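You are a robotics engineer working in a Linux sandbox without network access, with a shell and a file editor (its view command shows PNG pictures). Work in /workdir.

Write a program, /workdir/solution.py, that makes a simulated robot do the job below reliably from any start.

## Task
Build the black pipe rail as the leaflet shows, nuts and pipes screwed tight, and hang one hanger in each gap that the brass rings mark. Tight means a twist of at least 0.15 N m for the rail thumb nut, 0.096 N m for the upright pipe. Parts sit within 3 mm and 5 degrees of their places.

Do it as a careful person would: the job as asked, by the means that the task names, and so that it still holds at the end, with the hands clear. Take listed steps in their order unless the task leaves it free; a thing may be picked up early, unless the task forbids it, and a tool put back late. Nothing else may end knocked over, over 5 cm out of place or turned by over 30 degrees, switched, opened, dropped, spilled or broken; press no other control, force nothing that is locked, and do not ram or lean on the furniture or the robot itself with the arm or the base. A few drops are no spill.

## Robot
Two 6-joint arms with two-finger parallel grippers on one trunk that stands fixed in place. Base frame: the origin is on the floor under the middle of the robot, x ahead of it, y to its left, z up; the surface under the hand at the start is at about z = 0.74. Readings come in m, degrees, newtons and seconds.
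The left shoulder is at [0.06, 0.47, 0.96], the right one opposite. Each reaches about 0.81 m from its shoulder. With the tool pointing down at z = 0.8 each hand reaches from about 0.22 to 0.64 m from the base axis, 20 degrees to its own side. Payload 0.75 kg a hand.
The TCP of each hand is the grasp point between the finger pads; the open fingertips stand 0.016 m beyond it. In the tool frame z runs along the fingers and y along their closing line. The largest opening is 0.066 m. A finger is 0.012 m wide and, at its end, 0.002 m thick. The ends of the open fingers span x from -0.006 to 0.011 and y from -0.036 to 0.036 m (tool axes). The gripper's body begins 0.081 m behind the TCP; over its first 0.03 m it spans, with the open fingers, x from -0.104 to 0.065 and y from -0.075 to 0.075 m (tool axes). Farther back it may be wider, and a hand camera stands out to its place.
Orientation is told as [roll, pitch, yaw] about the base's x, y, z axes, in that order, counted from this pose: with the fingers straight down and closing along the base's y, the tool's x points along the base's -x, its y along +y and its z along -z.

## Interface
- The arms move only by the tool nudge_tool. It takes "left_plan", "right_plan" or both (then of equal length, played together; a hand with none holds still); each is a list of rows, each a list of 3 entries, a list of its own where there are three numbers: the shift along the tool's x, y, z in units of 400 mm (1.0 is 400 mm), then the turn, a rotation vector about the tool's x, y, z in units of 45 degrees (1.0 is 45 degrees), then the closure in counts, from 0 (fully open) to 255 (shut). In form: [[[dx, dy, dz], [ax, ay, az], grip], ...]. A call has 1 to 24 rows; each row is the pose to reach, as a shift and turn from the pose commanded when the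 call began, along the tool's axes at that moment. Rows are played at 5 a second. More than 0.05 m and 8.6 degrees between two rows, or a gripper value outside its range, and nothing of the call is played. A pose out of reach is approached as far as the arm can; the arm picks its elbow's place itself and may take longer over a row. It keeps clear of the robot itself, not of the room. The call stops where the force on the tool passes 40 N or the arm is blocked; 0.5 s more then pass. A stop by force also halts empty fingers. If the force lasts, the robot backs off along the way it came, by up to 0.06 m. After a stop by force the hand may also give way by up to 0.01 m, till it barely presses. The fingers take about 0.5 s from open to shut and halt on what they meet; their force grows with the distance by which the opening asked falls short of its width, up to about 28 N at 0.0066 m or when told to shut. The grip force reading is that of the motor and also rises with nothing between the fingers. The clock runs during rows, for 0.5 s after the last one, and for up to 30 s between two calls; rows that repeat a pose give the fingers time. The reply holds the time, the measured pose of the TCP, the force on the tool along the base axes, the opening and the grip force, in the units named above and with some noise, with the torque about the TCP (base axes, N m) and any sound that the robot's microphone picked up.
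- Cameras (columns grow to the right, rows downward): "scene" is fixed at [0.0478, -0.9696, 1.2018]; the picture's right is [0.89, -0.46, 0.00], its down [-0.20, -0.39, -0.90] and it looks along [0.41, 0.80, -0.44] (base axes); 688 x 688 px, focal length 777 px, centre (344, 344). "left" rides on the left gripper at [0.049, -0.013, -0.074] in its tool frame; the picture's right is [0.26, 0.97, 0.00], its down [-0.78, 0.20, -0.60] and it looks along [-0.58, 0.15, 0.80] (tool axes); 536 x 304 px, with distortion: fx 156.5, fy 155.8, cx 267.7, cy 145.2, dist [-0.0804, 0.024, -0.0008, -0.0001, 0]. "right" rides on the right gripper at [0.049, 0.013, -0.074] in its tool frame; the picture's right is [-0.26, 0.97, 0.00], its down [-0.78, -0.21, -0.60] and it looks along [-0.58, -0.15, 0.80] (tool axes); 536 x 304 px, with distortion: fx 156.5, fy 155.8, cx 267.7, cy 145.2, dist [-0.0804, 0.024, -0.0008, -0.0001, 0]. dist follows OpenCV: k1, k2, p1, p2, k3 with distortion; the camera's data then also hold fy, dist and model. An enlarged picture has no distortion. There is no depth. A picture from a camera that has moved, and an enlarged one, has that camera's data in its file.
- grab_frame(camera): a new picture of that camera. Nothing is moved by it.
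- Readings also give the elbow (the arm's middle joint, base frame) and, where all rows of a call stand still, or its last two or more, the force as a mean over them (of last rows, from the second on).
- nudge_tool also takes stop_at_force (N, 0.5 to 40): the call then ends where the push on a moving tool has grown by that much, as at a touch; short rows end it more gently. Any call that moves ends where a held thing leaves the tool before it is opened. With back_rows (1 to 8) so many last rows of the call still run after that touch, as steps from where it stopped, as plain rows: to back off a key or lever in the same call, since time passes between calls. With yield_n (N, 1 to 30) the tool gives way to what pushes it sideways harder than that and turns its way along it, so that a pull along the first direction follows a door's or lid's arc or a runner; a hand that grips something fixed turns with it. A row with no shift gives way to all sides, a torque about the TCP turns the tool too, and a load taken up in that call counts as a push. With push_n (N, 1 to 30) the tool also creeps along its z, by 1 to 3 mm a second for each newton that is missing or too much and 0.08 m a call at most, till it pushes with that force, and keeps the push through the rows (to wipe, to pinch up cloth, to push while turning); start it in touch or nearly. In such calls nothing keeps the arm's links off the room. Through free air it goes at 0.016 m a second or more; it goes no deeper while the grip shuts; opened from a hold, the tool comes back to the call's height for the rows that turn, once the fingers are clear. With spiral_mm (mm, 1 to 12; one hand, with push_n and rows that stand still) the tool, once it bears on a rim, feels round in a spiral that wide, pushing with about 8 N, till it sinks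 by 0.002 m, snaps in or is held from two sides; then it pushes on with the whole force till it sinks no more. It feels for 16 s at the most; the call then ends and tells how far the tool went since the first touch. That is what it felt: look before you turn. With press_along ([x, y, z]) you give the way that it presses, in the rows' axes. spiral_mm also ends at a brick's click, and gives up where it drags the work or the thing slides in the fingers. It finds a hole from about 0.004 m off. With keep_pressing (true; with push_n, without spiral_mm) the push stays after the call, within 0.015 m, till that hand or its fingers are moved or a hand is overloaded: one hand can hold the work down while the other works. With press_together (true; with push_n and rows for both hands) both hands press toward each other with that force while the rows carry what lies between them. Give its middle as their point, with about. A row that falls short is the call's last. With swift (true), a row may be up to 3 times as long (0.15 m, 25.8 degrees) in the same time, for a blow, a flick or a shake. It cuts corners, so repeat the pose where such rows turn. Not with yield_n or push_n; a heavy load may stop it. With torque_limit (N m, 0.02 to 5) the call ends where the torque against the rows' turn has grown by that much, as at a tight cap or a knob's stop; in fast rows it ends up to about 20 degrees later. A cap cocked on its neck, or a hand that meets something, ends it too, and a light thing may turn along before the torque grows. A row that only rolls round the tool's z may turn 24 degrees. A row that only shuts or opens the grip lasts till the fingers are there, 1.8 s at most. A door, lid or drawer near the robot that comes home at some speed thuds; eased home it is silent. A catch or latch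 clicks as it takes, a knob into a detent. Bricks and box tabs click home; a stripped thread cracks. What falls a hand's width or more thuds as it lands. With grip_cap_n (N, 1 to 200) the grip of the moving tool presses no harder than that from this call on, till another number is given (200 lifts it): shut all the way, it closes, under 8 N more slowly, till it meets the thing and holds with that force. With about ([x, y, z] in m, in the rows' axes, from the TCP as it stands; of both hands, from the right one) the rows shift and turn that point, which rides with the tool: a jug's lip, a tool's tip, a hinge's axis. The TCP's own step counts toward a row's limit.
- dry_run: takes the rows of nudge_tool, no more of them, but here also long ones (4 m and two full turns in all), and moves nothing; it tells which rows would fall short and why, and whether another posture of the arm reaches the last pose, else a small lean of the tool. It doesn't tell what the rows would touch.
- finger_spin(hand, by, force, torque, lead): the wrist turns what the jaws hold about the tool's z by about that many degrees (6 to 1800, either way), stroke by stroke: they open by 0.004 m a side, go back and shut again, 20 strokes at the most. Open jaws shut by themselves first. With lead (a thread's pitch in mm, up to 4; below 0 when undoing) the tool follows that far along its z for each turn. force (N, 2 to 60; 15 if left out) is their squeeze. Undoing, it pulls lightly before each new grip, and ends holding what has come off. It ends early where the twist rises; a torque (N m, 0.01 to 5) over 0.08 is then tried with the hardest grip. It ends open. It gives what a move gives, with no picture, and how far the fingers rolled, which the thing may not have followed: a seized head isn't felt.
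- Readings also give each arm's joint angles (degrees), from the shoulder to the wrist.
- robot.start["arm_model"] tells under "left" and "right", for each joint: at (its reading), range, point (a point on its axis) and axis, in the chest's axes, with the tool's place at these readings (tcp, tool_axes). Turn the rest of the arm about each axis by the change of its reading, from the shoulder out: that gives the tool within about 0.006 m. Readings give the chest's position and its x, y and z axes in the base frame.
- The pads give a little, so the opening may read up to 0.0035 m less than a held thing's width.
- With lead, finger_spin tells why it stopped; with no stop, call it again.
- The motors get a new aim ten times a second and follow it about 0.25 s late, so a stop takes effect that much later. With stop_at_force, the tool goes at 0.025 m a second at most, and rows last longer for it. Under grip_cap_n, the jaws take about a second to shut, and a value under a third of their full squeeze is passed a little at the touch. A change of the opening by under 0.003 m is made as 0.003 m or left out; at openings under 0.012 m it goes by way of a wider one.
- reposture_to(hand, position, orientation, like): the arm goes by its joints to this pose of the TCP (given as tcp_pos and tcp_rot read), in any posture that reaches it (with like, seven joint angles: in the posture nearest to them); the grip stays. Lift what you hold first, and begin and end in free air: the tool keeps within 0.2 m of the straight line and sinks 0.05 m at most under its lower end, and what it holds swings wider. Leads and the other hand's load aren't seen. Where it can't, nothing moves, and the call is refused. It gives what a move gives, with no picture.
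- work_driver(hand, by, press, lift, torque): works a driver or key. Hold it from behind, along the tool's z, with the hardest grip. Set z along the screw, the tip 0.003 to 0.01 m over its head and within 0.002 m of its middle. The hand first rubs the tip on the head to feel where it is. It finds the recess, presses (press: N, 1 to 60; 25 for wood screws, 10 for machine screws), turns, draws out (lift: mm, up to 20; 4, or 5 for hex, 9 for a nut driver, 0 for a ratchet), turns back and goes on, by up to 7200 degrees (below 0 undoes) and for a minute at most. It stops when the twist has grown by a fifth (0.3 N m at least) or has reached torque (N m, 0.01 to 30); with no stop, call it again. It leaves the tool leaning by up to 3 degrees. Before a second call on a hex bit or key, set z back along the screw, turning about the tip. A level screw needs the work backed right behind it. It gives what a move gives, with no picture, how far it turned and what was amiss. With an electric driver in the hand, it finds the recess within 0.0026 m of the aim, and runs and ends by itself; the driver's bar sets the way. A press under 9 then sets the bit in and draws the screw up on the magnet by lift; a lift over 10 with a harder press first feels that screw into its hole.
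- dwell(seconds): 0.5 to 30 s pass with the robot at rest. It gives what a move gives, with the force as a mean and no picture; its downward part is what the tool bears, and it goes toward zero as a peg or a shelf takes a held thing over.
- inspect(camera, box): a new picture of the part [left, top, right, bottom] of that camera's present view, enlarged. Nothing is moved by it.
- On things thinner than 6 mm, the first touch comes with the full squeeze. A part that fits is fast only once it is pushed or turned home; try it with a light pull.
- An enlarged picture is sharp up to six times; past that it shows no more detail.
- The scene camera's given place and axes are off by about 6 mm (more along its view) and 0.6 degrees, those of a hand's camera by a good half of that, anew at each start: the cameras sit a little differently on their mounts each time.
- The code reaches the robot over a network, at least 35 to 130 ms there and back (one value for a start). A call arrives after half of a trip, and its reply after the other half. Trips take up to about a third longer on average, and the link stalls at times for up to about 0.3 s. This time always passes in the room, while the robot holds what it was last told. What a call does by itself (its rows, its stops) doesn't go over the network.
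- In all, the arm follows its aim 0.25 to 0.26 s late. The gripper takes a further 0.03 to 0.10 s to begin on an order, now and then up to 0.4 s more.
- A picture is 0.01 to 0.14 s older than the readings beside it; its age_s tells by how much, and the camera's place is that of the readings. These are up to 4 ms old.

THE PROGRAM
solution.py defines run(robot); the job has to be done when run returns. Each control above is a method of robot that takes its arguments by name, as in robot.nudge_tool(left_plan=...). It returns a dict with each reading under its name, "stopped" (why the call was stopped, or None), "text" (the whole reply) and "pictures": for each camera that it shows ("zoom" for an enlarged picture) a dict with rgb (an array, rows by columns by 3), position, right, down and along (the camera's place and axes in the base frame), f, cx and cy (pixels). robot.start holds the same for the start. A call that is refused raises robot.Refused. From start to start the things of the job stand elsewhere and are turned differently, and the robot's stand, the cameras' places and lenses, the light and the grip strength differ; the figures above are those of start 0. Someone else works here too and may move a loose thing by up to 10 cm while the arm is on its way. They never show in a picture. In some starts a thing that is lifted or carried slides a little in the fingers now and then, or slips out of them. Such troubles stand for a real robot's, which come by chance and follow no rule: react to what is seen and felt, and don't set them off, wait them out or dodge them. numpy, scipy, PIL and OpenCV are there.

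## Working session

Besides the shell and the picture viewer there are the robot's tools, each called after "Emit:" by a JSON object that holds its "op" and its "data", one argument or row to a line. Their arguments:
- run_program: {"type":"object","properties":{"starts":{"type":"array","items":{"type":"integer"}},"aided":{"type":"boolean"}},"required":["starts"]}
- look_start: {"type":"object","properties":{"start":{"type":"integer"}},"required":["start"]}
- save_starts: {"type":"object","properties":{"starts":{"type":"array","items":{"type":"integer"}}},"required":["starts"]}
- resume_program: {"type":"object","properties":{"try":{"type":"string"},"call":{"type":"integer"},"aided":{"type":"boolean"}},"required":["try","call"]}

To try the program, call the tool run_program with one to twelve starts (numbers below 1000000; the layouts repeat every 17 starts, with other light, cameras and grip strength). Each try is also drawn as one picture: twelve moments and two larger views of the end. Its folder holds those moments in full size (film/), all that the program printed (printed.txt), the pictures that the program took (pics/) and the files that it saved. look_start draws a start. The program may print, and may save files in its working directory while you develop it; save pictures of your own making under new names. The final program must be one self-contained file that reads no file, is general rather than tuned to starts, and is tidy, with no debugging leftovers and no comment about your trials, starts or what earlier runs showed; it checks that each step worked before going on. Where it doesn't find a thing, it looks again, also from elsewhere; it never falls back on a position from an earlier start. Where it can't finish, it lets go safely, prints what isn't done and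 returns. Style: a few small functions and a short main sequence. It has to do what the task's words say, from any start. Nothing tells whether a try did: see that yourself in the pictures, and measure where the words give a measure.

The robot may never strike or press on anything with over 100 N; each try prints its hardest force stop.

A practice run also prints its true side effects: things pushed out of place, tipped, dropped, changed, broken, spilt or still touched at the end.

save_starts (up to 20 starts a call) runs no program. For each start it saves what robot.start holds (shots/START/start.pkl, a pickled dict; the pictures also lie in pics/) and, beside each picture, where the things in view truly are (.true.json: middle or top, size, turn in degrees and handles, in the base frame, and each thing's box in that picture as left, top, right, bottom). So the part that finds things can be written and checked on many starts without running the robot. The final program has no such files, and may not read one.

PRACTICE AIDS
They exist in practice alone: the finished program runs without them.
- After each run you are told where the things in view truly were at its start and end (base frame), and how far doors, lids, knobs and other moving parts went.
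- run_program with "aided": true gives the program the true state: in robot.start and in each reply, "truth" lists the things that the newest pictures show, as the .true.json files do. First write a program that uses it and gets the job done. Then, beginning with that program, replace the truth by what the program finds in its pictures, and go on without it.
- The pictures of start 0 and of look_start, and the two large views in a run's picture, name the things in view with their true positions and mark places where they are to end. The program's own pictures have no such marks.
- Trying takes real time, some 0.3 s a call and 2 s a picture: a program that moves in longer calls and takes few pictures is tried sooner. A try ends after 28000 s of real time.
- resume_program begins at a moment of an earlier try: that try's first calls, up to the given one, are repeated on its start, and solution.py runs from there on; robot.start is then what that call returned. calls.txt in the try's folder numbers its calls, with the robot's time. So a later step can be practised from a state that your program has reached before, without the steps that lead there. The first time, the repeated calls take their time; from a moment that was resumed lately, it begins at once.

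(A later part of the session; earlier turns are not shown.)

```bash
cd /workdir/dev; sed -n 1,300p task.py
```

```text
from drag import *

# ---------------------------------------------------------------- taking and placing with the right hand; heights are in mm

SAFE = 0.97
PLATFORM = np.array([(0.19, y, z) for y in np.arange(-0.7, 0.7, 0.01) for z in (0.78, 0.83)])
BASE_TOP = np.array([(x, y, 0) for x in range(-164, 165, 8) for y in range(-64, 65, 8)]) * MM
SMALL = "nut", "collar"

# How a part is held: the fingertips' height on it and their offset, its width, the opening, and the hand's turns.
# How it goes in: its turns, its holes, the heights over its place of the rim and of letting go, and the twist that it needs.
Handling = namedtuple("Handling", "tips aside width opening grips turns holes rim lowest torque")
HANDLING = {"flange": Handling(7, -2.5, 27.5, 36, (0, 180), (0, 180), [(0, STUD, 0), (0, -STUD, 0)], 21, -1, 0),
            "nut": Handling(8, -1, 23, 36, ROUND, ROUND, [(0, 0, 0)], 16, 8, 0.15),
            "pipe": Handling(120, -2.5, 16.5, 54, ROUND, ROUND, [(0, 0, 0)], 11, 4, 0.096),
            "collar": Handling(8, -2.5, 24.5, 38, ROUND, ROUND, [(0, 0, 0)], 139, 45, 0),
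            "brace": Handling(-6, 10, 43.5, 60, (0, 180), (0, 180), [(POST, 0, 0), (-POST, 0, 0)], 119, -1, 0)}
def R(a,b): return (to_vector(inv(a)@b)*np.repeat([1e3,1/DEG],3)).round(1)  #D


class Job:
    """The two arms and what is known of the work: the base's pose, what is built on it, and what lies about."""

    def __init__(self, robot):
        self.right, self.left = Arm(robot, "right"), Arm(robot, "left")
        self.base, self.built = pose(0.42, -0.15, TABLE + BOARD, yaw=90), BASE
        self.needed = 2 * ["flange", "nut", "nut", "pipe", "collar"] + ["brace"]
        self.things, self.bumps, self.clutter, self.edge = [], [], None, None
        self.anchor, self.across, self.next_hanger, self.retrying = None, None, None, False

    def obstacles(self):
        loose = [apply(T, SHAPES[name].points()) for name, T in self.things]
        return np.concatenate(loose + [apply(self.base, np.r_[self.built.points(), BASE_TOP]), PLATFORM])

    def rims(self):
        """Points on the rims of the trays."""
        trays = cv2.morphologyEx(self.clutter, cv2.MORPH_OPEN, np.ones((21, 21)))
        return np.insert(AREA[trays > cv2.erode(trays, np.ones((3, 3)))], 2, TRAY_RIM, axis=1)

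    def known(self):
        return join([self.built.at(self.base)] + [SHAPES[name].at(T) for name, T in self.things])

    def screen(self):
        """What is built, in the right tool's frame."""
        return self.built.at(inv(self.right.tool) @ self.base)

    def close_up(self, look, guess):
        name, rest, _ = look.parts[0]
        return self.right.look(apply(guess @ rest, SHAPES[name].points()), 15 * MM, self.screen())

    def loose(self, name):
        return [T for thing, T in self.things if thing == name]

    def missing(self):
        return Counter(self.needed) - Counter(name for name, _ in self.things)

    def add(self, least, match, name, T):
        """Adds a part to the things if it matches well enough and is no piece of something known. Tells whether it matches."""
        SEEN(self.right,self.right.last,SHAPES[name],T,match if match<1.1 else match/1e3)  #D
        if match > least and not inside(self.known(), name, T):
            self.things = [thing for thing in self.things if not inside(SHAPES[name].at(T), *thing)] + [(name, T)]
        return match > least


def survey(job, turn):
    """Looks at all that the right hand can reach and adds the standing parts to the things. Gives the pictures."""
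    arm, pictures = job.right, []
    for x, y, yaw in SURVEY:
        arm.travel(arm.drawn_in(hand_pose(x, y, 1.02, yaw + turn, -15)), 1.02)
        pictures.append(arm.look())
        for look in STANDING if job.needed else []:
            for guess in unknown_spots(pictures[-1], look, job.base, job.known):
                job.add(look.least, *identify([job.close_up(look, guess)], look, guess))
    return pictures


def search_fallen(job, pictures):
    """Looks from two sides at each spot of the pictures that may be a missing part."""
    arm = job.right
    for look in FALLEN:
        tried = [(0, 0)]
        for guess in (guess for picture in pictures for guess in unknown_spots(picture, look, job.base, job.known)):
            names = {name for name, _, _ in look.parts} & set(job.missing())
            if not names:
                break
            if norm(tried - guess[:2, 3], axis=1).min() > 0.01:
                tried.append(guess[:2, 3])
                views = []
                for aside in -0.06, 0.06:
                    arm.travel(arm.drawn_in(hand_pose(max(guess[0, 3], 0.27), guess[1, 3] + aside, 0.98, 0, -4)), 0.98)
                    views.append(job.close_up(look, guess))
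                if not job.add(look.least, *identify(views, look, guess)) and look.cue is brass:
                    job.add(200, *identify_tumbled(views, names, guess))


def look_round(job):
    """Finds the loose parts, from other sides too if some are missing."""
    job.things, pictures = [], []
    for turn in 0, 40, -40:
        pictures += survey(job, turn)
        search_fallen(job, pictures[-len(SURVEY):])
        print('survey',' '.join('%s(%d,%d%s)'%(n[0],*T[:2,3]*1e3,' %.1f'%T[2,2] if T[2,2]<.98 else '') for n,T in sorted(job.things,key=lambda t:t[0])))  #D
        if not job.missing():
            break
    job.clutter, job.edge = clutter(pictures, job.base)


def pinch(tips, yaw, aside, tilt=0):
    """The tool's pose in a part's frame with the fingertips at this height, tilted about the pads."""
    return hand_pose(0, 0, (tips + 7) * MM, yaw, tilt) @ pose(aside * MM, 0, -9 * MM)


def best_of(arm, tools, opening, points, favour=0):
    """The index of the tool's pose that is within reach, clear of the points and the robot, and tilts and turns the wrist least."""
    hand = fingers(opening * MM) + PALM + CAMERA

    def merit(tool):
        return min(hand.distance(apply(inv(tool), points)), 0.012) - 0.2 * tool[2, 2] - 0.01 * arm.strain(tool)
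    merits = np.array([merit(tool) for tool in tools]) + favour
    for k in np.argsort(-merits):
        if merits[k] > -np.inf and arm.clears_body(tools[k]):
            return k
    raise Trouble("the hand does not get there")


def lower(arm, goal, push=9):
    """Steps straight down to the goal, or until something holds the hand up. Gives how many mm it fell short."""
    free, leading, owed = arm.force[2], np.array([0, 1, 1, 0, 1, 0]), 0
    left = (arm.tool[2, 3] - goal[2, 3]) / MM
    l0=left  #D
    while left > 0.5 and owed < push and arm.force[2] - free < push:
        aim = max(left - 3.5, -0.5)
        arm.step(above(goal, aim), leading)
        left, leading = (arm.tool[2, 3] - goal[2, 3]) / MM, 1
        owed = 0.9 * owed + left - aim
    print('  lower %.1f left %.1f owed %.1f dF %.1f'%(l0,left,owed,arm.force[2]-free),arm.miss(goal).round(1))  #D
    return left


def holding(arm):
    """Whether the hand still holds its load."""
    if arm.load and abs(arm.gap / MM - arm.load.width) > 3:
        arm.load = None
    return bool(arm.load)


def seize(arm, name, T, hand, width):
    """Shuts the fingers on the part at T, which they centre, and lifts it. The hand is the tool's intended pose on the part."""
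    off = to_vector(inv(T @ hand) @ arm.tool) * (1, 0, 1, 0, 1, 0)
    gap = arm.grip(0)
    arm.load = Load(name, inv(hand @ from_vector(off)), gap if 0.55 * width < gap < 1.25 * width else width, arm.tool)
    arm.move(above(arm.tool, 40), 10 * MM)
    if not holding(arm):
        raise Trouble(f"the {name} is not in the hand")


def let_go(arm, opening, rise):
    arm.load = None
    arm.grip(opening, leading=0)
    arm.move(arm.drawn_in(above(arm.tool, rise)), 15 * MM)


def upright(T):
    return T[2, 2] > 0.7


def grip_point(name, T):
    """A level pose at the point of the part where the pads go. Its x runs toward the top of a part that has fallen."""
    if not upright(T):
        return pose(*middle_of(name, T), yaw=np.arctan2(T[1, 2], T[0, 2]) / DEG)
    lowest = (TRAY_RIM if name in SMALL else TRAY) - T[2, 3]
    return pose(*apply(T, (0, 0, max(HANDLING[name].tips * MM, lowest) + 7 * MM)), yaw=yaw_of(T))


def grips(name, T, turning):
    """The tool's poses about the grip point, and how much each is favoured.

    For turning a part, the hand leans toward its top. To a pipe that has rolled far off, it may lean sideways."""
    how, lies = HANDLING[name], abs(T[2, 2]) < 0.7
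    yaws = how.grips if upright(T) or name in SMALL else (0, 180)
    ways = [(yaw, tilt, -0.006 * lies * abs(np.sin(2 * yaw * DEG))) for yaw in yaws for tilt in (0, 12, -12, 22, -22, 35, -35)]
    if turning:
        for yaw in ROUND if not lies else [0] if name == "nut" else [0, 180]:
            ways += [(yaw, -35, 0.046), (yaw + 180, 35, 0.046)]
    ways = [(pinch(-7, yaw, how.aside, tilt), favour) for yaw, tilt, favour in ways]
    if lies and name == "pipe":
        ways += [(pose(roll=lean) @ pinch(-4, yaw, how.aside, tilt), -0.02)
                 for lean in (12, -12, 21, -21, 30, -30) for yaw in yaws for tilt in (0, 20, -20)]
    return zip(*ways)


def reach_for(job, name, seen):
    """Lowers the open fingers round a part. Gives its pose, the tool's pose on it, and the mm by which the hand fell short."""
    arm, how, shape, point = job.right, HANDLING[name], SHAPES[name], grip_point(name, seen)
    hands, favour = grips(name, seen, not upright(seen) and aboard(job.base, seen))
    gap, rims = (how.opening, []) if upright(seen) else (how.width + 7, [job.rims()])
    hand = hands[best_of(arm, [point @ hand for hand in hands], gap, np.vstack([job.obstacles(), *job.bumps, *rims]), favour)]
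    over = (apply(seen, shape.points())[:, 2].max() - point[2, 3]) / MM + 9
    arm.grip(how.opening if upright(seen) else how.width + 12)
    arm.travel(above(point @ hand, over + 25), SAFE)
    turns = (0,) if abs(seen[2, 2]) > 0.7 and how.grips is ROUND else (-4, 0, 4)
    T, share = sight(arm, shape, seen, load=job.screen(), turns=turns, spread=(5, 5, 3, 2, 2, 4), pivot=point)
    print('take',name,(T[:3,3]*1e3).round(1),R(seen,T),'%.2f'%share,'tilt %.0f'%(np.arccos(-.99999*hand[2,2])/DEG),'' if upright(T) else 'yaw %.0f'%yaw_of(hand@DOWN))  #D
    if share < 0.45 and (upright(seen) or name not in SMALL):
        raise Trouble(f"the {name} is no longer where it was")
    T = T if share >= 0.45 else seen
    goal = grip_point(name, T) @ hand
    arm.arrive(above(goal, over), (1, 2, 1))
    short = lower(arm, goal)
    job.bumps.append(apply(arm.tool, [(0.003, side * arm.gap / 2, 0.016) for side in (1, -1)]))
    if short > 3:
        arm.grip(how.width + 4, leading=0)
        short = lower(arm, goal, 6)
    return T, goal, short


def take(job, name, seen):
    """Picks up the part that was seen at this pose. Where the fingers land on something, it tries from other sides."""
    arm = job.right
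    job.things = [thing for thing in job.things if thing[1] is not seen]
    for allowed in (6, 7, 9, 12) if name in SMALL else (6, 9):
        T, goal, short = reach_for(job, name, seen)
        if short < allowed:
            break
        let_go(arm, HANDLING[name].width + 6, 50)
    else:
        raise Trouble(f"the fingers do not get round the {name}")
    if upright(T):
        T = grip_point(name, T) @ pose(z=-norm((grip_point(name, T) - T)[:3, 3]))
    elif name != "nut" and T[:3, 2] @ arm.tool[:3, 2] > 0:
        T = T @ pose(z=SHAPES[name].points()[:, 2].max(), roll=180)
    seize(arm, name, T, inv(T) @ goal, HANDLING[name].width)
    job.bumps = []


def in_hand(arm):
    """Learns how the load truly sits in the hand; it may have slid, swung or turned between the pads."""
    if not holding(arm):
        raise Trouble("the part has left the hand")
    shape, small = SHAPES[arm.load.name], arm.load.name in SMALL
    points = apply(arm.load.held, shape.points())
    points = points[points[:, 0] < 0.04]
    far = norm(points, axis=1)
    details = [points] if far.max() < 0.08 else [points[far < 0.05], points[far > far.max() - 0.04]]
    pictures = [arm.look(apply(arm.tool, some), 8 * MM) for some in details]
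    T, share, pads = None, -1, arm.tool @ pose(z=12 * MM, roll=90)
    for span, swing, enough in (6, 1, 0.75), ((5, 24, 0), 1, 0.7 if small else 0.45), (8, 8, 0) if small else (6, 3, 0):
        turns = swing * np.linspace(-12, 12, 2 * swing * int(far.max() / 0.006) + 1)
        found = fit(pictures, shape, arm.tool @ arm.load.held, span, turns, (2, 2, 1, 0.5, 1, 2), pads)
        T, share = found if found[1] > share + 0.08 else (T, share)
        if share > enough:
            break
    if arm.load.name == "flange":
        turned_to, more = fit(pictures, shape, T, 0, range(-24, 25, 2), (1, 1, 1, 1, 1, 2))
        print('   flange',R(T,turned_to)[5],'%.2f %.2f'%(share,more))  #D
        T = turned_to if more > share + 0.04 else T
    for k,p in enumerate(pictures): SEEN(arm,p,shape,T,share,k+1-len(pictures))  #D
    d=R(arm.tool @ arm.load.held,T); (abs(d).max()>.8 or share<.6) and print('  inhand',d,'%.2f'%share,arm.gap)  #D
    if share > 0.35:
        arm.load = arm.load._replace(held=inv(arm.tool) @ T)


def askew(load):
    """Whether a small part has swung too far between the pads to be put on."""
    return load.name in SMALL and load.held[2, 2] > -0.87


def tool_for(arm, T):
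    """The tool's pose that has the load at T."""
    return T @ inv(arm.load.held)


def carry(job, goal):
    """Takes the load to the tool's goal, no higher than it takes for it and the hand to clear what stands near the way."""
    arm, points, heights = job.right, job.obstacles(), []
    off = cdist(points[:, :2], np.linspace(arm.tool[:2, 3], goal[:2, 3], 30)).min(1)
    for body in apply(arm.load.held, SHAPES[arm.load.name].points()), [(-0.104, 0, -0.081), (0.075, 0, -0.062)]:
        swept = np.concatenate([body @ T[:3, :3].T for T in (arm.tool, goal)])
        near = off < norm(swept[:, :2], axis=1).max() + 0.04
        heights.append(points[near, 2].max(initial=0.785) - swept[:, 2].min() + 0.02)
    arm.travel(goal, max(heights))


def turned_to_suit(job, place, turns):
    """The place on the base, turned in the way that suits the loaded hand best, from the rim to where it lets go."""
    arm, how = job.right, HANDLING[job.right.load.name]
    places = [place @ pose(yaw=yaw) for yaw in turns]
    tools = [tool_for(arm, above(job.base @ T, how.lowest * (place[2, 3] > 0.01))) for T in places]
    favour = [-0.01 * arm.strain(tool_for(arm, above(job.base @ T, how.rim - 15))) for T in places]
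    return places[best_of(arm, tools, how.opening, job.obstacles(), favour)]


def set_down(job):
    """Sets the load on a free spot of the base: as near to upright as the hand can lean there, else lying across it."""
    in_hand(job.right)
    arm, (name, held, _, home), points = job.right, job.right.load, job.obstacles()
    up, lean = held[:3, 2] if abs(held[2, 2]) > 0.5 else home[2, :3], 42 if name in SMALL else 65
    tools = [hand_pose(0, 0, 0, yaw, np.clip(np.arctan2(-up[0], -up[2]) / DEG, -lean, lean)) for yaw in ROUND]
    tools = [tool for tool in tools if abs((tool @ held)[:3, 2] @ job.base[:3, 0]) < 0.25]
    spots = apply(job.base, [(x, y, 0) for x in (0, -0.05, 0.05) for y in (-0.03, 0.03)])
```

```bash
cd /workdir/dev; sed -n 300,600p task.py
```

```text
    spots = apply(job.base, [(x, y, 0) for x in (0, -0.05, 0.05) for y in (-0.03, 0.03)])
    spot = spots[cdist(spots[:, :2], points[points[:, 2] > job.base[2, 3] + 2 * MM, :2]).min(1).round(3).argmax()]
    bodies = [apply(tool @ held, SHAPES[name].points()) for tool in tools]
    tools = [pose(*spot - (*body[:, :2].mean(0), body[:, 2].min())) @ tool for body, tool in zip(bodies, tools)]
    inward = [0.01 * (tool @ held)[:2, 2] @ unit(arm.pivots[0, :2] - spot[:2]) for tool in tools]
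    goal = tools[best_of(arm, tools, HANDLING[name].opening, points, inward)]
    carry(job, above(goal, 25))
    arm.arrive(above(goal, 6), (3, 2, 2))
    lower(arm, above(goal, -2), 6)
    let_go(arm, HANDLING[name].opening, 45)
    look_round(job)


def fetch(job, name):
    """Takes a loose part from above. One that has fallen or stands awkwardly is brought onto the base and stood up there first."""
    for _ in range(6):
        fallen = [(other, T) for other, T in job.things if other in SMALL and not upright(T)]
        things = [(name, T) for T in job.loose(name)] or fallen
        if not things:
            break
        take(job, *max(things, key=lambda thing: 2 * upright(thing[1]) + aboard(job.base, thing[1]) + thing[1][1, 3]))
        if job.right.load.name == name and job.right.load.held[2, 2] < -0.97:
            return
        set_down(job)
    raise Trouble(f"no standing {name} is to be seen")


# ---------------------------------------------------------------- sliding the base to where the arms reach it

def hindrances(job):
    """The clutter, in which narrow patches count little: they are shadows, or small parts that can ride on the base."""
    job.clutter[beyond_box(cells_in(job.base), 0.34, 0.14) < 0] = 0
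    return 0.1 * job.clutter + 0.9 * cv2.morphologyEx(job.clutter, cv2.MORPH_OPEN, np.ones((17, 17)))


def in_the_way(job, path):
    """The small parts that the base would meet along the path, or that would roll off it."""
    return [(name, T) for name, T in job.things
            if name in SMALL and not (upright(T) and aboard(job.base, T)) and any(aboard(base, T, 0.025) for base in path)]


def slide(job, handles, misplaced):
    """Pulls the base by the handles until it is placed well enough."""
    arm, reach = job.right, 0.58
    for _ in range(20):
        plan = plan_slide(hindrances(job), job.base, handles.points, arm.pivots[0, :2], reach, misplaced)
        print('base',job.base[:2,3].round(3),round(yaw_of(job.base)),'off %.3f'%misplaced(np.array([[*job.base[:2,3],yaw_of(job.base)]]))[0],'plan',''.join(str(norm(handles.points-m[:2],axis=1).argmin()) for m in plan))  #D
        if not len(plan):
            return
        path = first_pull(job.base, plan, handles.trail)
        if in_the_way(job, path):
            take(job, *max(in_the_way(job, path), key=lambda thing: aboard(job.base, thing[1])))
            set_down(job)
            continue
        if not pull(arm, handles.holds(arm, path, plan[0, :2]), handles.opening):
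            reach = max(reach - 0.015, 0.535)
        before, job.base = job.base, find_base(arm, job.built, path[-1])
        job.things = [(name, job.base @ inv(before) @ T if aboard(before, T) else T) for name, T in job.things]
    raise Trouble("the base does not come to its place")


def slide_to_right_hand(job):
    slide(job, STUDS, lambda places: overreach(places, job.right, [(POST, 0), (-POST, 0)], 0.545, (-3, 22), job.edge))
    job.base = job.anchor = job.base @ pose(yaw=180 * (job.base[0, 0] < 0))


def slide_to_left_hand(job):
    wrists = [(0.081, 0.174), (-0.081, 0.174)]
    look_round(job)
    slide(job, BRACE_ENDS, lambda places: overreach(places, job.left, wrists, 0.565, (8, 25), job.edge))


# ---------------------------------------------------------------- building with the right hand

VIEWS = [(-0.04, 0.04), (-0.04, -0.06)], [(0, 0)]
BRACE_VIEWS = (0.01, 0, 0, 0, 0, 90), (-0.06, 0.14), (-0.06, -0.11)
PECKS = [pose(*turned(np.array([0.9 * MM * k ** 0.5, 0]), 137 * k)) for k in range(12)]
SWINGS = [0.45, -0.45, 0.85, -0.85, 0, 1.2, -1.2]


def pictures_of_ends(job, screen):
    """Pictures of the end or ends of the work that the right camera faces; the screen, in the tool's frame, hides some of it."""
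    arm, points = job.right, job.built.points()
    x = apply(inv(job.base) @ arm.tool, (-0.05, 0, 0))[0]
    return [arm.look(apply(job.base, points[end * points[:, 0] > 0.08]), 15 * MM, screen) for end in (1, -1) if end * x > -0.03]


def refit_base(job, pictures, place):
    """Learns the base's pose anew from pictures taken near the place."""
    for span, turns in (10, (-2, 0, 2)), (35, range(-9, 10, 3)):
        T, share = fit(pictures, job.built, job.base, span, turns, (5, 5, 1.5, 0.2, 0.2, 2), job.base @ place)
        for k,p in enumerate(pictures): SEEN(job.right,p,job.built,T,share,k+1-len(pictures))  #D
        d=R(job.base@place,T@place); (abs(d).max()>1 or share<.6) and print('  post',d,'%.2f'%share)  #D
        if share > 0.55:
            break
    if share < 0.45:
        raise Trouble("the base is not where it was")
    job.base = level(T)


def depths(job, place):
    """How far each hole of the held part is past its rim."""
    arm, how = job.right, HANDLING[job.right.load.name]
    off = inv(job.base @ place) @ arm.tool @ arm.load.held
    over = norm(off[:2, 3]) < (20 if arm.load.name == "brace" else 4.5) * MM
    return np.where(over, how.rim - apply(off, how.holes)[:, 2] / MM, -np.inf)


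def enter(job, place, views, pecks):
    """Looks at the place from these sides, then tries the held part at these offsets till it goes a little way past the rim.

    Only a flange feels for its holes while it bears on the rim; the other parts would topple."""
    arm, name = job.right, job.right.load.name
    rim, pictures = HANDLING[name].rim, []
    for aside in views:
        view = arm.drawn_in(tool_for(arm, above(job.base @ place, rim + 25)) @ pose(*aside))
        arm.move(view) if pictures else carry(job, view)
        pictures += pictures_of_ends(job, SHAPES[name].at(arm.load.held))
    in_hand(arm)
    refit_base(job, pictures, place)
    if askew(arm.load):
        return
    for peck in pecks:
        arm.arrive(tool_for(arm, above(job.base @ place @ peck, rim + 1.5)))
        print('  at',R(job.base@place,arm.tool@arm.load.held),'world',((arm.tool@arm.load.held-job.base@place)[:2,3]*1e3).round(1))  #D
        if lower(arm, tool_for(arm, above(job.base @ place @ peck, rim - 7))) < 3.5:
            return
    if name == "flange":
        arm.play([arm.angles + arm.slack] * 2, may_stop=True, push_n=8, spiral_mm=4)
        refit_base(job, pictures_of_ends(job, SHAPES[name].at(arm.load.held)), place)
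        print('  spiral',R(job.base@place,arm.tool@arm.load.held),arm.force)  #D


def swing_in(job, place, turn):
    """With one hole of the brace on its pipe, swings the other end by some degrees and presses it down."""
    arm = job.right
    T = arm.tool @ arm.load.held
    pivot = pose(*apply(T, (np.copysign(POST, -T[2, 0]), 0, 0)))
    T = pivot @ pose(yaw=yaw_of(job.base @ place) - yaw_of(T) + turn) @ inv(pivot) @ T
    for goal in T, above(level(T), -0.4):
        arm.move(tool_for(arm, goal), 4 * MM)
        arm.step(tool_for(arm, goal))
        print('  swing',turn,R(job.base@place,arm.tool@arm.load.held))  #D


def sink(job, place, jams):
    """Levels and lowers the part that has entered. Where it jams, it is eased up, to go on along another line."""
    arm = job.right
    goal = above(job.base @ place, HANDLING[arm.load.name].lowest)
    if jams:
        goal[:2, 3] += turned(np.array([0.7 * MM * (jams > 1), 0]), 137 * jams)
    else:
        goal[:2, 3] = (arm.tool @ arm.load.held)[:2, 3]
    if lower(arm, tool_for(arm, goal)) > 3.5:
        arm.move(above(arm.tool, 14), 5 * MM)
        arm.move(above(arm.tool, -4), 5 * MM)


def put(job, name, place):
    """Fetches a part, unless it is in the hand, and lowers it to its place. Gives the pose at which it is held there."""
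    arm, how = job.right, HANDLING[name]
    if holding(arm) and askew(arm.load):
        set_down(job)
    if not holding(arm):
        fetch(job, name)
    place, jams, swings = turned_to_suit(job, place, how.turns), 0, SWINGS * (name == "brace")
    for k in range(10 + len(swings)):
        least, most = np.sort(depths(job, place))[[0, -1]]
        if least > (3.5 if most < 14 else 6):
            sink(job, place, jams)
            jams += 1
        elif most > 3.5 and swings:
            swing_in(job, place, swings.pop(0))
        else:
            enter(job, place, BRACE_VIEWS if name == "brace" else VIEWS[k % 2], PECKS if name in SMALL else [PECKS[k % 7]])
        in_hand(arm)
        print('  in',R(job.base@place,arm.tool@arm.load.held))  #D
        if askew(arm.load):
            break
        if depths(job, place).min() > min(how.rim - how.lowest - 3.5, 40 if jams > 5 else np.inf):
            return level(arm.tool @ arm.load.held)
    raise Trouble(f"the {name} does not go in")


def regrip(arm, name, T, wrist):
    """Lets go of the part near T, turns the wrist back above it, and takes it anew on the wrist's axis. Gives its pose."""
    how = HANDLING[name]
    let_go(arm, how.opening, 24)
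    arm.roll(wrist - arm.reaching(level(arm.tool @ DOWN) @ DOWN, arm.angles)[5], torque_limit=0.4)
    T, share = sight(arm, SHAPES[name], T, 7, spread=(1.5, 1.5, 2, 0.5, 0.5, 0.1))
    if share < 0.5:
        raise Trouble(f"the {name} is not where it was left")
    goal = pose(*T[:3, 3], yaw=yaw_of(arm.tool @ DOWN)) @ pinch(max(how.tips, 16), 0, 0)
    arm.arrive(goal, (0.9, 1.1, 1))
    print('  regrip %.2f'%share,arm.miss(goal).round(1),end='')  #D
    if abs(arm.grip(0) - how.width) > 3:
        raise Trouble(f"the fingers missed the {name}")
    return level(T)


def wring(arm, steps):
    """Turns on in small steps while the fingers slip, but not till they walk off. Gives the second highest twist."""
    arm.step(above(arm.tool, -1), leading=0)
    start, gap, twists = arm.tool[:2, 3], arm.gap, []
    while len(twists) < 2 or len(twists) < steps and norm(arm.tool[:2, 3] - start) < 2 * MM and arm.gap > gap - 1 * MM:
        arm.roll(6)
        twists.append(arm.twist)
    print(twists,end='')  #D
    return sorted(twists)[-2]


def screw(job, name, T, place):
    """Turns the part at T in, stroke by stroke, until it takes well over its twist. Nuts are drawn back to hold the base in place."""
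    arm, running, peaks, wrist = job.right, [], [], -165
    T[2, 3] = min(T[2, 3], (job.base @ place)[2, 3] + THREAD)
    for _ in range(24):
        T = regrip(arm, name, T, wrist)
        print((inv(job.base@place)@T)[:3,3].round(4)*1e3,end=' ')  #D
        if not peaks:
            drift = (T - job.anchor @ place)[:2, 3] * (name == "nut" and len(running) > 0)
            arm.step(pose(*-unit(drift) * min(norm(drift), 4 * MM), -2 * MM) @ arm.tool, leading=0)
        if peaks or arm.roll(120 - arm.angles[5], 14, torque_limit=0.06):
            peak = wring(arm, 4 if peaks else 6) - np.mean(running + [0.13])
            peaks = peaks + [peak] if peak > 0.05 else []
        else:
            running.append(arm.twist)
            print('free',arm.twist,end='')  #D
        print()  #D
        T[:2, 3] = arm.tool[:2, 3]
        if len(peaks) > 3 or len(peaks) > 1 and max(peaks) > 1.3 * HANDLING[name].torque:
            return
        crosswise = arm.angles[5] + yaw_of(inv(job.base) @ arm.tool @ DOWN) - 105
        wrist = (crosswise + 165) % 180 - 165 if peaks else -165
    raise Trouble(f"the {name} does not get tight")


def part_at(job, name, place):
    """Looks from above for a part on its place. Gives its pose, or None."""
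    arm = job.right
    refit_base(job, pictures_of_ends(job, SHAPES[name].at(inv(arm.tool) @ job.base @ place)), place)
    T, share = sight(arm, SHAPES[name], job.base @ place, 4, load=job.screen(), spread=(1, 1, 3, 3, 3, 2))
    print(name,R(job.base@place,T),'%.2f'%share,'drift',R(job.anchor,job.base)[[0,1,5]])  #D
    return T if share > 0.45 else None


def seated(job, place, T):
    off = to_vector(inv(job.base @ place) @ T)
    return norm(off[:2]) < 3 * MM and abs(off[2]) < 4 * MM and norm(off[3:5]) < 5 * DEG


def fit_part(job, name, place):
    """Puts a part on its place on the base, screws it tight if it has a thread, and checks it."""
    arm, how, T = job.right, HANDLING[name], None
    clear = max(how.rim - how.lowest - how.tips + 15, 45)
    elsewhere = [T for T in job.loose(name) if norm((T - job.base @ place)[:2, 3]) > 0.015]
    if not holding(arm) and len(elsewhere) < job.needed.count(name):
        views = [above(job.base @ place @ pinch(how.tips, yaw, 0), how.lowest + clear) for yaw in how.grips]
        arm.travel(views[best_of(arm, views, OPEN, job.obstacles())], SAFE)
        T = part_at(job, name, place)
    if T is not None:
        job.things = [thing for thing in job.things if norm(thing[1][:2, 3] - T[:2, 3]) > 0.015]
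        if not how.torque and not seated(job, place, T):
            take(job, name, T)
    if T is None or arm.load:
        T = put(job, name, place)
    if how.torque:
        screw(job, name, T, place)
    let_go(arm, how.width + 5 if name == "flange" else how.opening, clear)
    T = part_at(job, name, place)
    if T is None or not seated(job, place, T):
        raise Trouble(f"the {name} does not sit on its place")
    job.built += SHAPES[name].at(place)
    job.needed.remove(name)
```

```bash
cd /workdir/dev; cat left.py main.py go.py
```

```text
from task import *

# ---------------------------------------------------------------- the left hand's work, watched by the right camera

REST = {"left": hand_pose(0.3, 0.3, 1.05), "right": hand_pose(0.3, -0.5, 1.05)}
LOOKOUTS = [(0.38, 0.22, -90), (0.44, 0.30, -90), (0.34, 0.14, -90), (0.36, 0.24, 0), (0.46, 0.16, 0)]
RAIL_PLACE = pose(z=143 * MM)
GAPS = 0.081, 0.048, 0.016, -0.016, -0.048, -0.081
THROAT = [(-54, 58), (-42, 62), (-36, 63.5), (-30, 65), (-24, 67), (-19, 69.5),
          (-14, 72.5), (-9.5, 75.3), (-6, 78), (-3.5, 81), (-1.5, 84.5)]
HIGH = 1.0


def backed(tool, mm):
    return tool @ pose(z=-mm * MM)


def calibrate_left(job):
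    job.right.travel(REST["right"], 1.05)
    job.across = calibrate(job.left, job.built, job.base, 0.22, 40) @ inv(job.base)


def rolled(picture, T):
    """The rail whose tube was seen with the rail at T: standing or, if the tube lies low or the sockets show, fallen over."""
    tube = level(T @ TUBE_PLACE)
    T = tube @ inv(TUBE_PLACE)
    fallen, share = fit([picture], SOCKETS, T, 0, range(50, 311, 4), (1, 1, 1, 0.3, 0.3, 4), tube @ pose(pitch=90))
    print('  sockets',R(T,fallen)[3],'%.2f'%share)  #D
    return fallen if share > 0.52 or tube[2, 3] < TRAY + 0.021 else T


def find_rail(job):
    arm, where = job.left, (AREA[..., 0] > 0.24) & (AREA[..., 1] > -0.1) & (beyond_box(cells_in(job.base), 0.34, 0.14) > 0.01)
    for x, y, yaw in LOOKOUTS:
        arm.travel(hand_pose(x, y, 1.02, yaw, -5), 1.02)
        for guess in spots(arm.look(), RAIL_LOOK, where):
            picture = arm.look(apply(guess, RAIL.points()), 23 * MM)
            T, share = fit([picture], RAIL, guess, 20, (-2, 0, 2))
            print('rail',(T[:3,3]*1e3).round(1),'%.1f %.2f'%(yaw_of(T),share)); SEEN(arm,picture,RAIL,T,share)  #D
            if share > RAIL_LOOK.least:
                return rolled(picture, T)
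    raise Trouble("the rail is not to be seen")


def find_hanger(arm):
    """The first of the hangers that stand in the row."""
    for x, y, yaw in LOOKOUTS:
        arm.travel(hand_pose(x, y, 1.02, yaw, -5), 1.02)
        middle = pose(0.39, 0.17, TRAY, yaw=90)
        picture = arm.look(apply(middle, [(0.14 * i, 0.2 * j, 0) for i in (1, -1) for j in (1, -1)]))
        T, share = fit([picture], HANGER, search([picture], HANGER, middle, (110, 220, 0), range(-9, 10, 3), 1.5), 4)
        row = [fit([picture], HANGER, T @ pose(y=0.034 * k), 8, spread=(5, 3, 1, 1, 0.5, 1)) for k in range(5, -1, -1)]
        print('row',(T[:3,3]*1e3).round(1),'%.2f'%share,np.round([s for _,s in row],2))  #D
        SEEN(arm,picture,HANGER,T,share)  #D
        if share > 0.52:
            return next((other for other, share in row if share > 0.56), T)
    raise Trouble("no hanger is to be seen")


def take_left(arm, name, T, hand, width):
    """Closes in along the fingers, grips and lifts."""
    arm.move(backed(T @ hand, 32), 10 * MM)
    if not arm.trace([backed(T @ hand, mm) for mm in (25, 18, 12, 6, 0)]):
        raise Trouble("the left hand is held up")
    seize(arm, name, T, hand, width)
    print('  lifted',arm.gap,arm.force)  #D


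def lay_rail(arm, T):
    """Lays the rail that was taken at T, on its back, down on its side and away from what it leaned on."""
    side, tube = np.sign(-arm.tool[1, 2] - 0.13), pose(*(T @ TUBE_PLACE)[:3, 3], yaw=(yaw_of(T) + 90) % 180 - 90)
    goal = tool_for(arm, tube @ pose(y=0.02 * side, roll=45 * side) @ inv(tube) @ T)
    arm.arrive(above(goal, 25), (2, 3, 3))
    lower(arm, above(goal, 2), 6)
    let_go(arm, 28, 60)


def fetch_rail(job):
    """Takes the rail by its tube, from the side on which the hand will put it on; the hand leans little toward the hangers."""
    arm, T = job.left, find_rail(job)
    angles = np.sort(abs(np.copysign(np.arccos(np.clip(T[2, 2], -1, 1)), T[1, 2]) / DEG - np.array([-15, 30])))
    angle, short, opening = (55, 7, 27) if upright(T) else (np.clip(87, *angles), 11, 24)
    hand = TUBE_PLACE @ pose(0.018, roll=-angle) @ DOWN @ pose(z=-short * MM)
    T = min(T, T @ pose(yaw=180), key=lambda T: (T @ hand)[:3, 2] @ (0, 1, 7))
    arm.grip(opening)
    arm.travel(backed(T @ hand, 45), HIGH)
    T0=T  #D
    T, share = sight(arm, RAIL, T, 8, spread=(2, 3, 3, 1, 0.5, 1))
    print('  near',R(T0,T),'%.2f'%share)  #D
    if share < 0.4:
        raise Trouble("the rail is no longer where it was")
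    take_left(arm, "rail", T, hand, 16.5)
    if angle > 97:
        lay_rail(arm, T)
        raise Trouble("the rail had to be turned over")
    if not upright(T):
        arm.travel(hand_pose(*arm.tool[:2, 3], HIGH), HIGH)


def hanger_grip(arm, T):
    """The tool's pose on the hanger at T, and the twist of both that keeps the hand off the robot's body."""
    for lean in 0, 6, 12:
        for tilt in 54, 48, 42:
            tips = hand_pose(-1 * MM, 0, 45 * MM, 180, tilt)
            hand, twist = tips @ pose(-3 * MM, 0, -16 * MM), tips @ pose(roll=lean) @ inv(tips)
            tool = pose(-5 * MM) @ T @ twist @ hand
            if arm.strain(tool) < 1 and arm.clears_body(tool):
                print('  grip',tilt,lean) if lean or tilt<54 else 0  #D
                return hand, twist
    raise Trouble("the left hand does not get to the hanger")


def fetch_hanger(job):
    arm, T = job.left, find_hanger(job.left) if job.next_hanger is None else job.next_hanger
    job.next_hanger = None
    hand, twist = hanger_grip(arm, T)
    arm.grip(18)
    for aside, span, spread in (pose(0.02, 0.06, 0.03), 8, (5, 2, 2, 1, 0.5, 1)), (pose(), 3, (0.5, 2, 1, 1, 0.3, 1)):
        arm.travel(backed(T @ aside @ twist @ hand, 45), 0.85 + 3 * aside[2, 3])
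        T0=T  #D
        T, share = sight(arm, HANGER, T, span, spread=spread)
        print('  side',R(T0,T),'%.2f'%share)  #D
        if share < 0.4:
            raise Trouble("the hanger is no longer where it was")
    take_left(arm, "hanger", T @ twist, hand, 4.5)
    job.next_hanger = level(T) @ pose(y=-0.034)


def ends_of(shape, lowest):
    points = shape.points()
    return [points[(end * points[:, 0] > 0.08) & (points[:, 2] > lowest)] for end in (1, -1)]


def watch_from(job, x, azimuth, tilt, details):
    """Aims the right camera at the rail's place, x along it, and learns the base's pose from there."""
    view = job.base @ hand_pose(0, 0, 0, azimuth, tilt)
    eye = apply(job.base, (x, 0, 0.157)) - 0.26 * view[:3, :3] @ unit(np.array([-0.18, 0, 1]))
    view[:3, 3] += eye - (view @ job.right.mount)[:3, 3]
    job.right.travel(job.right.drawn_in(view), HIGH)
    T, share = sight(job.right, job.built, job.base, 8, details, spread=(3, 3, 2, 0.02, 0.02, 0.5))
    print('  watch',R(job.base,T),'%.2f'%share)  #D
    if share < 0.4:
        raise Trouble("the base is not where it was")
    job.base = level(T)


def watched(job, shape, spread, details=None):
    """Learns how the load truly sits in the left hand. Tells whether it was seen."""
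    arm = job.left
    arm.settle()
    if not holding(arm):
        raise Trouble("the part has left the hand")
    hand = inv(job.across) @ arm.tool
    screen = (fingers(arm.gap).at(hand) + job.built.at(job.base)).at(inv(job.right.tool))
    T, share = sight(job.right, shape, hand @ arm.load.held, 8, details, screen, turns=np.arange(-14, 15), spread=spread,
                     pivot=hand @ pose(z=10 * MM, roll=90))
    print('  watched',R(hand@arm.load.held,T),'%.2f'%share,'at',R(job.base,T))  #D
    if share > 0.4:
        arm.load = arm.load._replace(held=inv(hand) @ T)
    return share > 0.4


def left_goal(job, place):
    return tool_for(job.left, job.across @ job.base @ place)


def off_place(job, place):
    """The pose of the left hand's load as seen from a place."""
    return inv(job.across @ job.base @ place) @ job.left.tool @ job.left.load.held


def rail_at(job):
    """How far the rail is shifted and turned off its place, or None if it is not there."""
    watch_from(job, 0, 80, 25, ends_of(job.built, 0.03))
    T, share = sight(job.right, RAIL, job.base @ RAIL_PLACE, 4, ends_of(RAIL, -1), spread=(1, 1, 2, 8, 1, 0.5))
    print('rail sits',R(job.base@RAIL_PLACE,T),'%.2f'%share)  #D
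    return to_vector(inv(job.base @ RAIL_PLACE) @ T) if share > 0.4 else None


def put_rail(job):
    arm, view = job.left, (RAIL, (3, 3, 2, 1, 3, 3), ends_of(RAIL, -1))
    if not holding(arm):
        fetch_rail(job)
    watch_from(job, 0, 80, 25, ends_of(job.built, 0.1))
    for _ in range(5):
        arm.travel(left_goal(job, above(RAIL_PLACE, 38)), HIGH)
        if not watched(job, *view):
            raise Trouble("the rail is not seen in the hand")
        arm.arrive(left_goal(job, above(RAIL_PLACE, 19)), (0.8, 2.5, 0.4))
        watched(job, *view)
        lower(arm, left_goal(job, above(RAIL_PLACE, 1)), 11)
        watched(job, *view)
        if apply(off_place(job, RAIL_PLACE), [(POST, 0, 0), (-POST, 0, 0)])[:, 2].max() < 6 * MM:
            arm.load = None
            arm.grip(50, leading=0)
            return arm.move(backed(arm.tool, 55), 10 * MM)
        arm.move(above(arm.tool, 25), 8 * MM)
    raise Trouble("the rail does not go onto the pipes")


def fit_rail(job):
    if not job.retrying or holding(job.left) or rail_at(job) is None:
        put_rail(job)
    straighten_rail(job)
    job.built += RAIL.at(RAIL_PLACE)


def straighten_rail(job):
    """The rail can jam aslant on the pipes; a pinch at an elbow sets it upright."""
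    arm = job.right
    for end in (-1, -1, 1, -1):
        off = rail_at(job)
        if off is None:
            raise Trouble("the rail is not on the pipes")
        if abs(off[2]) < 2.5 * MM and abs(off[3]) < 3 * DEG:
            return
        hold = job.base @ pose(end * 0.119) @ RAIL_PLACE @ pinch(21, 0, -3)
        arm.grip(50)
        arm.travel(above(hold, 30), HIGH)
        arm.arrive(hold)
        arm.grip(0)
        let_go(arm, OPEN, 50)
    raise Trouble("the rail does not stand upright")


def hooked(x, ahead, up, lean=0):
    """A hanger's place at x along the rail, with the rail's middle at these mm of its outline."""
    return RAIL_PLACE @ pose(x, 0, 28 * MM, pitch=lean, yaw=90) @ pose(-ahead * MM, 0, -up * MM)


def threading(job, x):
    """The hanger's places on its way over the rail, leaning as far as the elbow and the wrist need to stay bent."""
    def path(lean):
        return [hooked(x + ahead * MM / 5, ahead, up, lean) for ahead, up in THROAT]

    def ease(lean):
        first, last = (job.left.angles_for(left_goal(job, path(lean)[k])) for k in (0, -1))
        return -np.inf if first is None or last is None else min(last[2] - 42, 2 * (first[4] - 12), 0) - 0.3 * abs(lean)
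    lean=max(range(-10, 21, 5), key=ease); print('  lean',lean,round(ease(lean),1))  #D
    return path(max(range(-10, 21, 5), key=ease))


def hook_over(job, x):
    """Threads the held hanger over the rail, or draws it back out. Tells whether it is over."""
    arm, view = job.left, (HANGER, (4, 4, 1, 1, 1, 4))
    arm.travel(left_goal(job, threading(job, x)[0]), 0.96)
    if not watched(job, *view):
        raise Trouble("the hanger is not seen in the hand")
    path = threading(job, x)
    for stretch in path[:5], path[5:]:
        arm.trace([left_goal(job, place) for place in stretch])
        watched(job, *view)
    ahead, aside, up = apply(inv(off_place(job, RAIL_PLACE)), (x, 0, 28 * MM)) / MM
    if ahead > -6 and up > 77 and abs(aside) < 8:
        return True
    arm.trace([left_goal(job, place) for place in path[-3::-1]])
    return False


def watch_gap(job, x):
    points = job.built.points()
    watch_from(job, x, 40, 50, [points[(points[:, 2] > 0.1) & (points[:, 0] > x - 0.05)]])


def hanger_in(job, x):
    """The pose on the base of the hanger that hangs in the gap at x, or None."""
    job.right.robot.dwell(seconds=2)
    T, share = sight(job.right, HANGER, job.base @ hooked(x, 0, 91), 10, load=job.screen())
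    print('hung',R(job.base@hooked(x,0,91),T),'%.2f'%share)  #D
    return inv(job.base) @ T if share > 0.4 else None


def hang(job, x):
    arm, T = job.left, None
    if job.retrying and not holding(arm):
        watch_gap(job, x)
        T = hanger_in(job, x)
    if T is None:
        if not holding(arm):
            fetch_hanger(job)
        watch_gap(job, x)
        if not any(hook_over(job, x) for _ in range(4)):
            raise Trouble("the hanger does not go over the rail")
        arm.load = None
        arm.grip(18)
        arm.move(pose(*0.055 * job.base[:3, 1]) @ arm.tool, 10 * MM)
        T = hanger_in(job, x)
    if T is None:
        raise Trouble("the hanger does not hang")
    job.built += Shape(solids=HANGER.at(T).solids)
from left import *

# ---------------------------------------------------------------- the whole job


def calibrate_right(job):
    job.left.move(REST["left"])
    job.base = calibrate(job.right, BASE, find_base(job.right, BASE, job.base))
    look_round(job)


def withdraw(arm):
    """Frees the hand from the work and takes it to its rest, with its load if it has one."""
    if not holding(arm):
        arm.grip(arm.gap / MM + 10, leading=0)
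        ways = [arm.drawn_in(T) for T in (backed(arm.tool, 45), above(arm.tool, 45))]
        arm.move(next((T for T in ways if arm.angles_for(T) is not None), arm.tool), 15 * MM)
    arm.travel(REST[arm.side], 1.05)
    if not arm.load:
        arm.grip(OPEN)


def put_back(arm):
    arm.travel(above(arm.load.home, 30), 1.05)
    arm.arrive(above(arm.load.home, 20), (1, 2, 2))
    lower(arm, arm.load.home)
    arm.load = None


def recover(job, afresh):
    """Takes stock after a step has failed; to begin afresh, the hands put their loads back."""
    for arm in job.left, job.right:
        if holding(arm) and afresh:
            put_back(arm)
        withdraw(arm)
    if not job.right.load:
        job.base, job.next_hanger = find_base(job.right, job.built, job.base), None
        if job.needed and job.clutter is not None:
            look_round(job)


def attempt(job, step, *details):
    """Tries a step several times. Tells whether it worked."""
    for k in range(6):
        job.retrying = k > 0
        try:
            if job.retrying:
                recover(job, k > 1)
            step(job, *details)
            return True
        except (Trouble, job.right.robot.Refused, ValueError, cv2.error) as trouble:
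            print("Trouble:", trouble)
    return False


def clear_hands(job):
    for arm in job.left, job.right:
        if holding(arm):
            put_back(arm)
        withdraw(arm)


ENDS = POST, -POST
STEPS = [("finding the base", calibrate_right),
         ("sliding the base within the right hand's reach", slide_to_right_hand),
         *[("a flange", fit_part, "flange", pose(x, 0, SEAT)) for x in ENDS],
         *[("a thumb nut", fit_part, "nut", pose(x, y, SEAT + 5 * MM)) for x in ENDS for y in (STUD, -STUD)],
         *[("a pipe", fit_part, "pipe", pose(x, 0, SEAT + 6 * MM)) for x in ENDS],
         *[("a collar", fit_part, "collar", pose(x, 0, SEAT + 17 * MM)) for x in ENDS],
         ("the brace", fit_part, "brace", pose(z=SEAT + 37 * MM)),
         ("sliding the base within the left hand's reach", slide_to_left_hand),
         ("finding the base with the left camera", calibrate_left),
         ("the top rail", fit_rail),
         *[("a hanger", hang, x) for x in GAPS],
         ("the last check of the top rail", straighten_rail)]


def run(robot):
    job, steps = Job(robot), list(STEPS)
    while steps and attempt(job, *steps[0][1:]):
        steps.pop(0)
    try:
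        clear_hands(job)
    except (Trouble, robot.Refused) as trouble:
        print("The hands are not clear:", trouble)
    print("Not done: " + ", ".join(step[0] for step in steps) if steps else "Done.")
from exp import wrap, say
from rec import keep, restore
import main
from main import *
def go(robot,run=None,k=0,last=99,tries=3,mid=False):
    if run: job=restore(robot,run,'%02d'%(k-1)); job.right.note(robot.start); job.left.note(robot.start)
    else: job=Job(robot)
    for a in (job.left,job.right) if mid else ():
        if abs(a.slack).max()>3: a.slack=a.sag(a.angles); a.closure=255
    for i in range(k,min(last+1,len(STEPS))):
        name,f,*args=STEPS[i]; print('>>',i,name)
        for n in range(int(mid and i==k),tries):
            job.retrying=n>0
            try:
                if n: recover(job,n>1)
                f(job,*args); break
            except (Trouble,robot.Refused) as e:
                import traceback
                print('TROUBLE call',robot.n,repr(e),' < '.join(f.name for f in traceback.extract_tb(e.__traceback__)[:0:-1]))
        else: print('FAILED',i,name); return
        keep(job,'%02d'%i)
    if last>=len(STEPS)-1: clear_hands(job)
    print('DONE')


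def inject(counts):
    """dev: lets loads fall in mid-carry"""
    import task
    real=task.carry; counts=Counter(counts); import os; rng=np.random.default_rng(int(os.getcwd().split('start')[-1]))
    def carry(job,goal):
        a=job.right; name=a.load.name
        if counts[name]>0 and a.load.held[2,2]<-.9 and job.anchor is not None and norm((goal-a.tool)[:2,3])>.1:
            counts[name]-=1; move=a.move; share=rng.uniform(.2,.8)
            def broken(g,step=30*MM):
                if norm((g-a.tool)[:2,3])<.08: return move(g,step)
                path=a.path_to(g,step); a.move=move; k=int(len(path)*share); a.follow(path[:k+1]); a.closure=60; a.follow(path[k+1:k+3]); print('INJECTED',name,(a.tool[:3,3]*1e3).round()); raise Trouble('dropped')
            a.move=broken
        try: return real(job,goal)
        finally: a.__dict__.pop('move',None)
    task.carry=carry


def drops(robot,n=4):
    """dev: after the slide, drops small parts in awkward places and fetches them again"""
    import os,traceback; no=int(os.getcwd().split('start')[-1]); rng=np.random.default_rng(no); job=Job(robot); a=job.right
    def tried(f,*args,tries=4):
        for k in range(tries):
            try:
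                if k: recover(job,k>1)
                f(job,*args); return True
            except (Trouble,robot.Refused) as e: print('TROUBLE call',robot.n,repr(e),' < '.join(f.name for f in traceback.extract_tb(e.__traceback__)[:0:-1]))
    for i in range(4):
        print('>>',i)
        if not tried(*STEPS[i][1:]): print('FAILED',i); return
        keep(job,'%02d'%i)
    for i in range(n):
        name='collar' if i==2 else 'nut'
        if not tried(fetch,name): print('FAILED fetch'); return
        side=np.sign(apply(inv(job.base),(0.4,-0.6,0))[1]); spot=apply(job.base,(rng.uniform(-.09,.08),side*rng.uniform(.05,.115),0))
        yaw=rng.uniform(-60,60); tilt=rng.choice([-1,1])*rng.uniform(25,55); h=rng.uniform(.03,.07)
        G=hand_pose(*spot[:2],.775+h,yaw,tilt)
        if a.angles_for(G) is None or not a.clears_body(G): G=hand_pose(*spot[:2],.775+h,yaw,abs(tilt))
        try: carry(job,G)
        except Trouble as e: print(e)
        a.load=None; a.grip(40); print('>> DROP',i,name,(a.tool[:3,3]*1e3).round(),'base',job.base[:2,3].round(3)); recover(job,False)
        for k in range(3):
            fallen=[(m,T) for m,T in job.things if not upright(T)]
            if not fallen and not job.missing(): break
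            # only the dropped one counts as loose
            loose=job.loose
            def only(m): 
                L=Job.loose(job,m); F=[T for T in L if not upright(T)]
                return F or ([] if m in job.missing() else L)
            job.loose=only
            ok=tried(fetch,name); del job.loose
            if not ok: print('LOST',i); return
            print('STOOD',i,robot.n); set_down(job)
        keep(job,'d%d'%i)
    print('DONE')


def brace_trials(robot,run,errors):
    """dev: enters the brace with deliberate errors at the near end, swings it in, lifts it off again"""
    import task
    job=restore(robot,run,'11'); arm=job.right; arm.note(robot.start); job.left.note(robot.start); job.bumps=[]
    fetch(job,'brace'); place=turned_to_suit(job,pose(z=SEAT+37*MM),(0,180)); real=task.refit_base
    for n,(near,far) in enumerate(errors):
        def wrong(job,pictures,place):
            real(job,pictures,place); print('  singles',[R(job.base@pose(e*POST),level(fit([p],job.built,job.base,2,(0,),(5,5,.01,.01,.01,.01))[0])@pose(e*POST))[:2].tolist() for p,e in zip(pictures,(1,-1,1,1))])
            job.base=job.base@pose(y=(near+far)/2*MM,yaw=(far-near)/250/DEG)
        task.refit_base=wrong; print('>> trial',near,far,'call',robot.n)
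        enter(job,place,BRACE_VIEWS); in_hand(arm); print('  depths',depths(job,place).round(1))
        for turn in SWINGS:
            if depths(job,place).min()>3.5 or depths(job,place).max()<3.5: break
            swing_in(job,place,turn); in_hand(arm); print('  depths',depths(job,place).round(1),'hand pitch %.0f'%(np.arcsin(arm.tool[0,2])/DEG))
        for k in range(8):
            if depths(job,place).max()<-5: break
            start=arm.tool; t0=np.ptp(depths(job,place)); arm.move(above(start,12),3*MM); in_hand(arm); print('  lift',depths(job,place).round(1),R(job.base@place,arm.tool@arm.load.held)[[0,1,5]])
            if np.ptp(depths(job,place))>t0+10:
                arm.move(pose(*turned(np.array([1.2*MM,0]),137*k))@start,3*MM); in_hand(arm); print('  back',depths(job,place).round(1))
        else: print('STUCK'); return
        if abs(arm.load.held[2,0])>.2:
            print('regrip'); put_back(arm); withdraw(arm); look_round(job); fetch(job,'brace')
```

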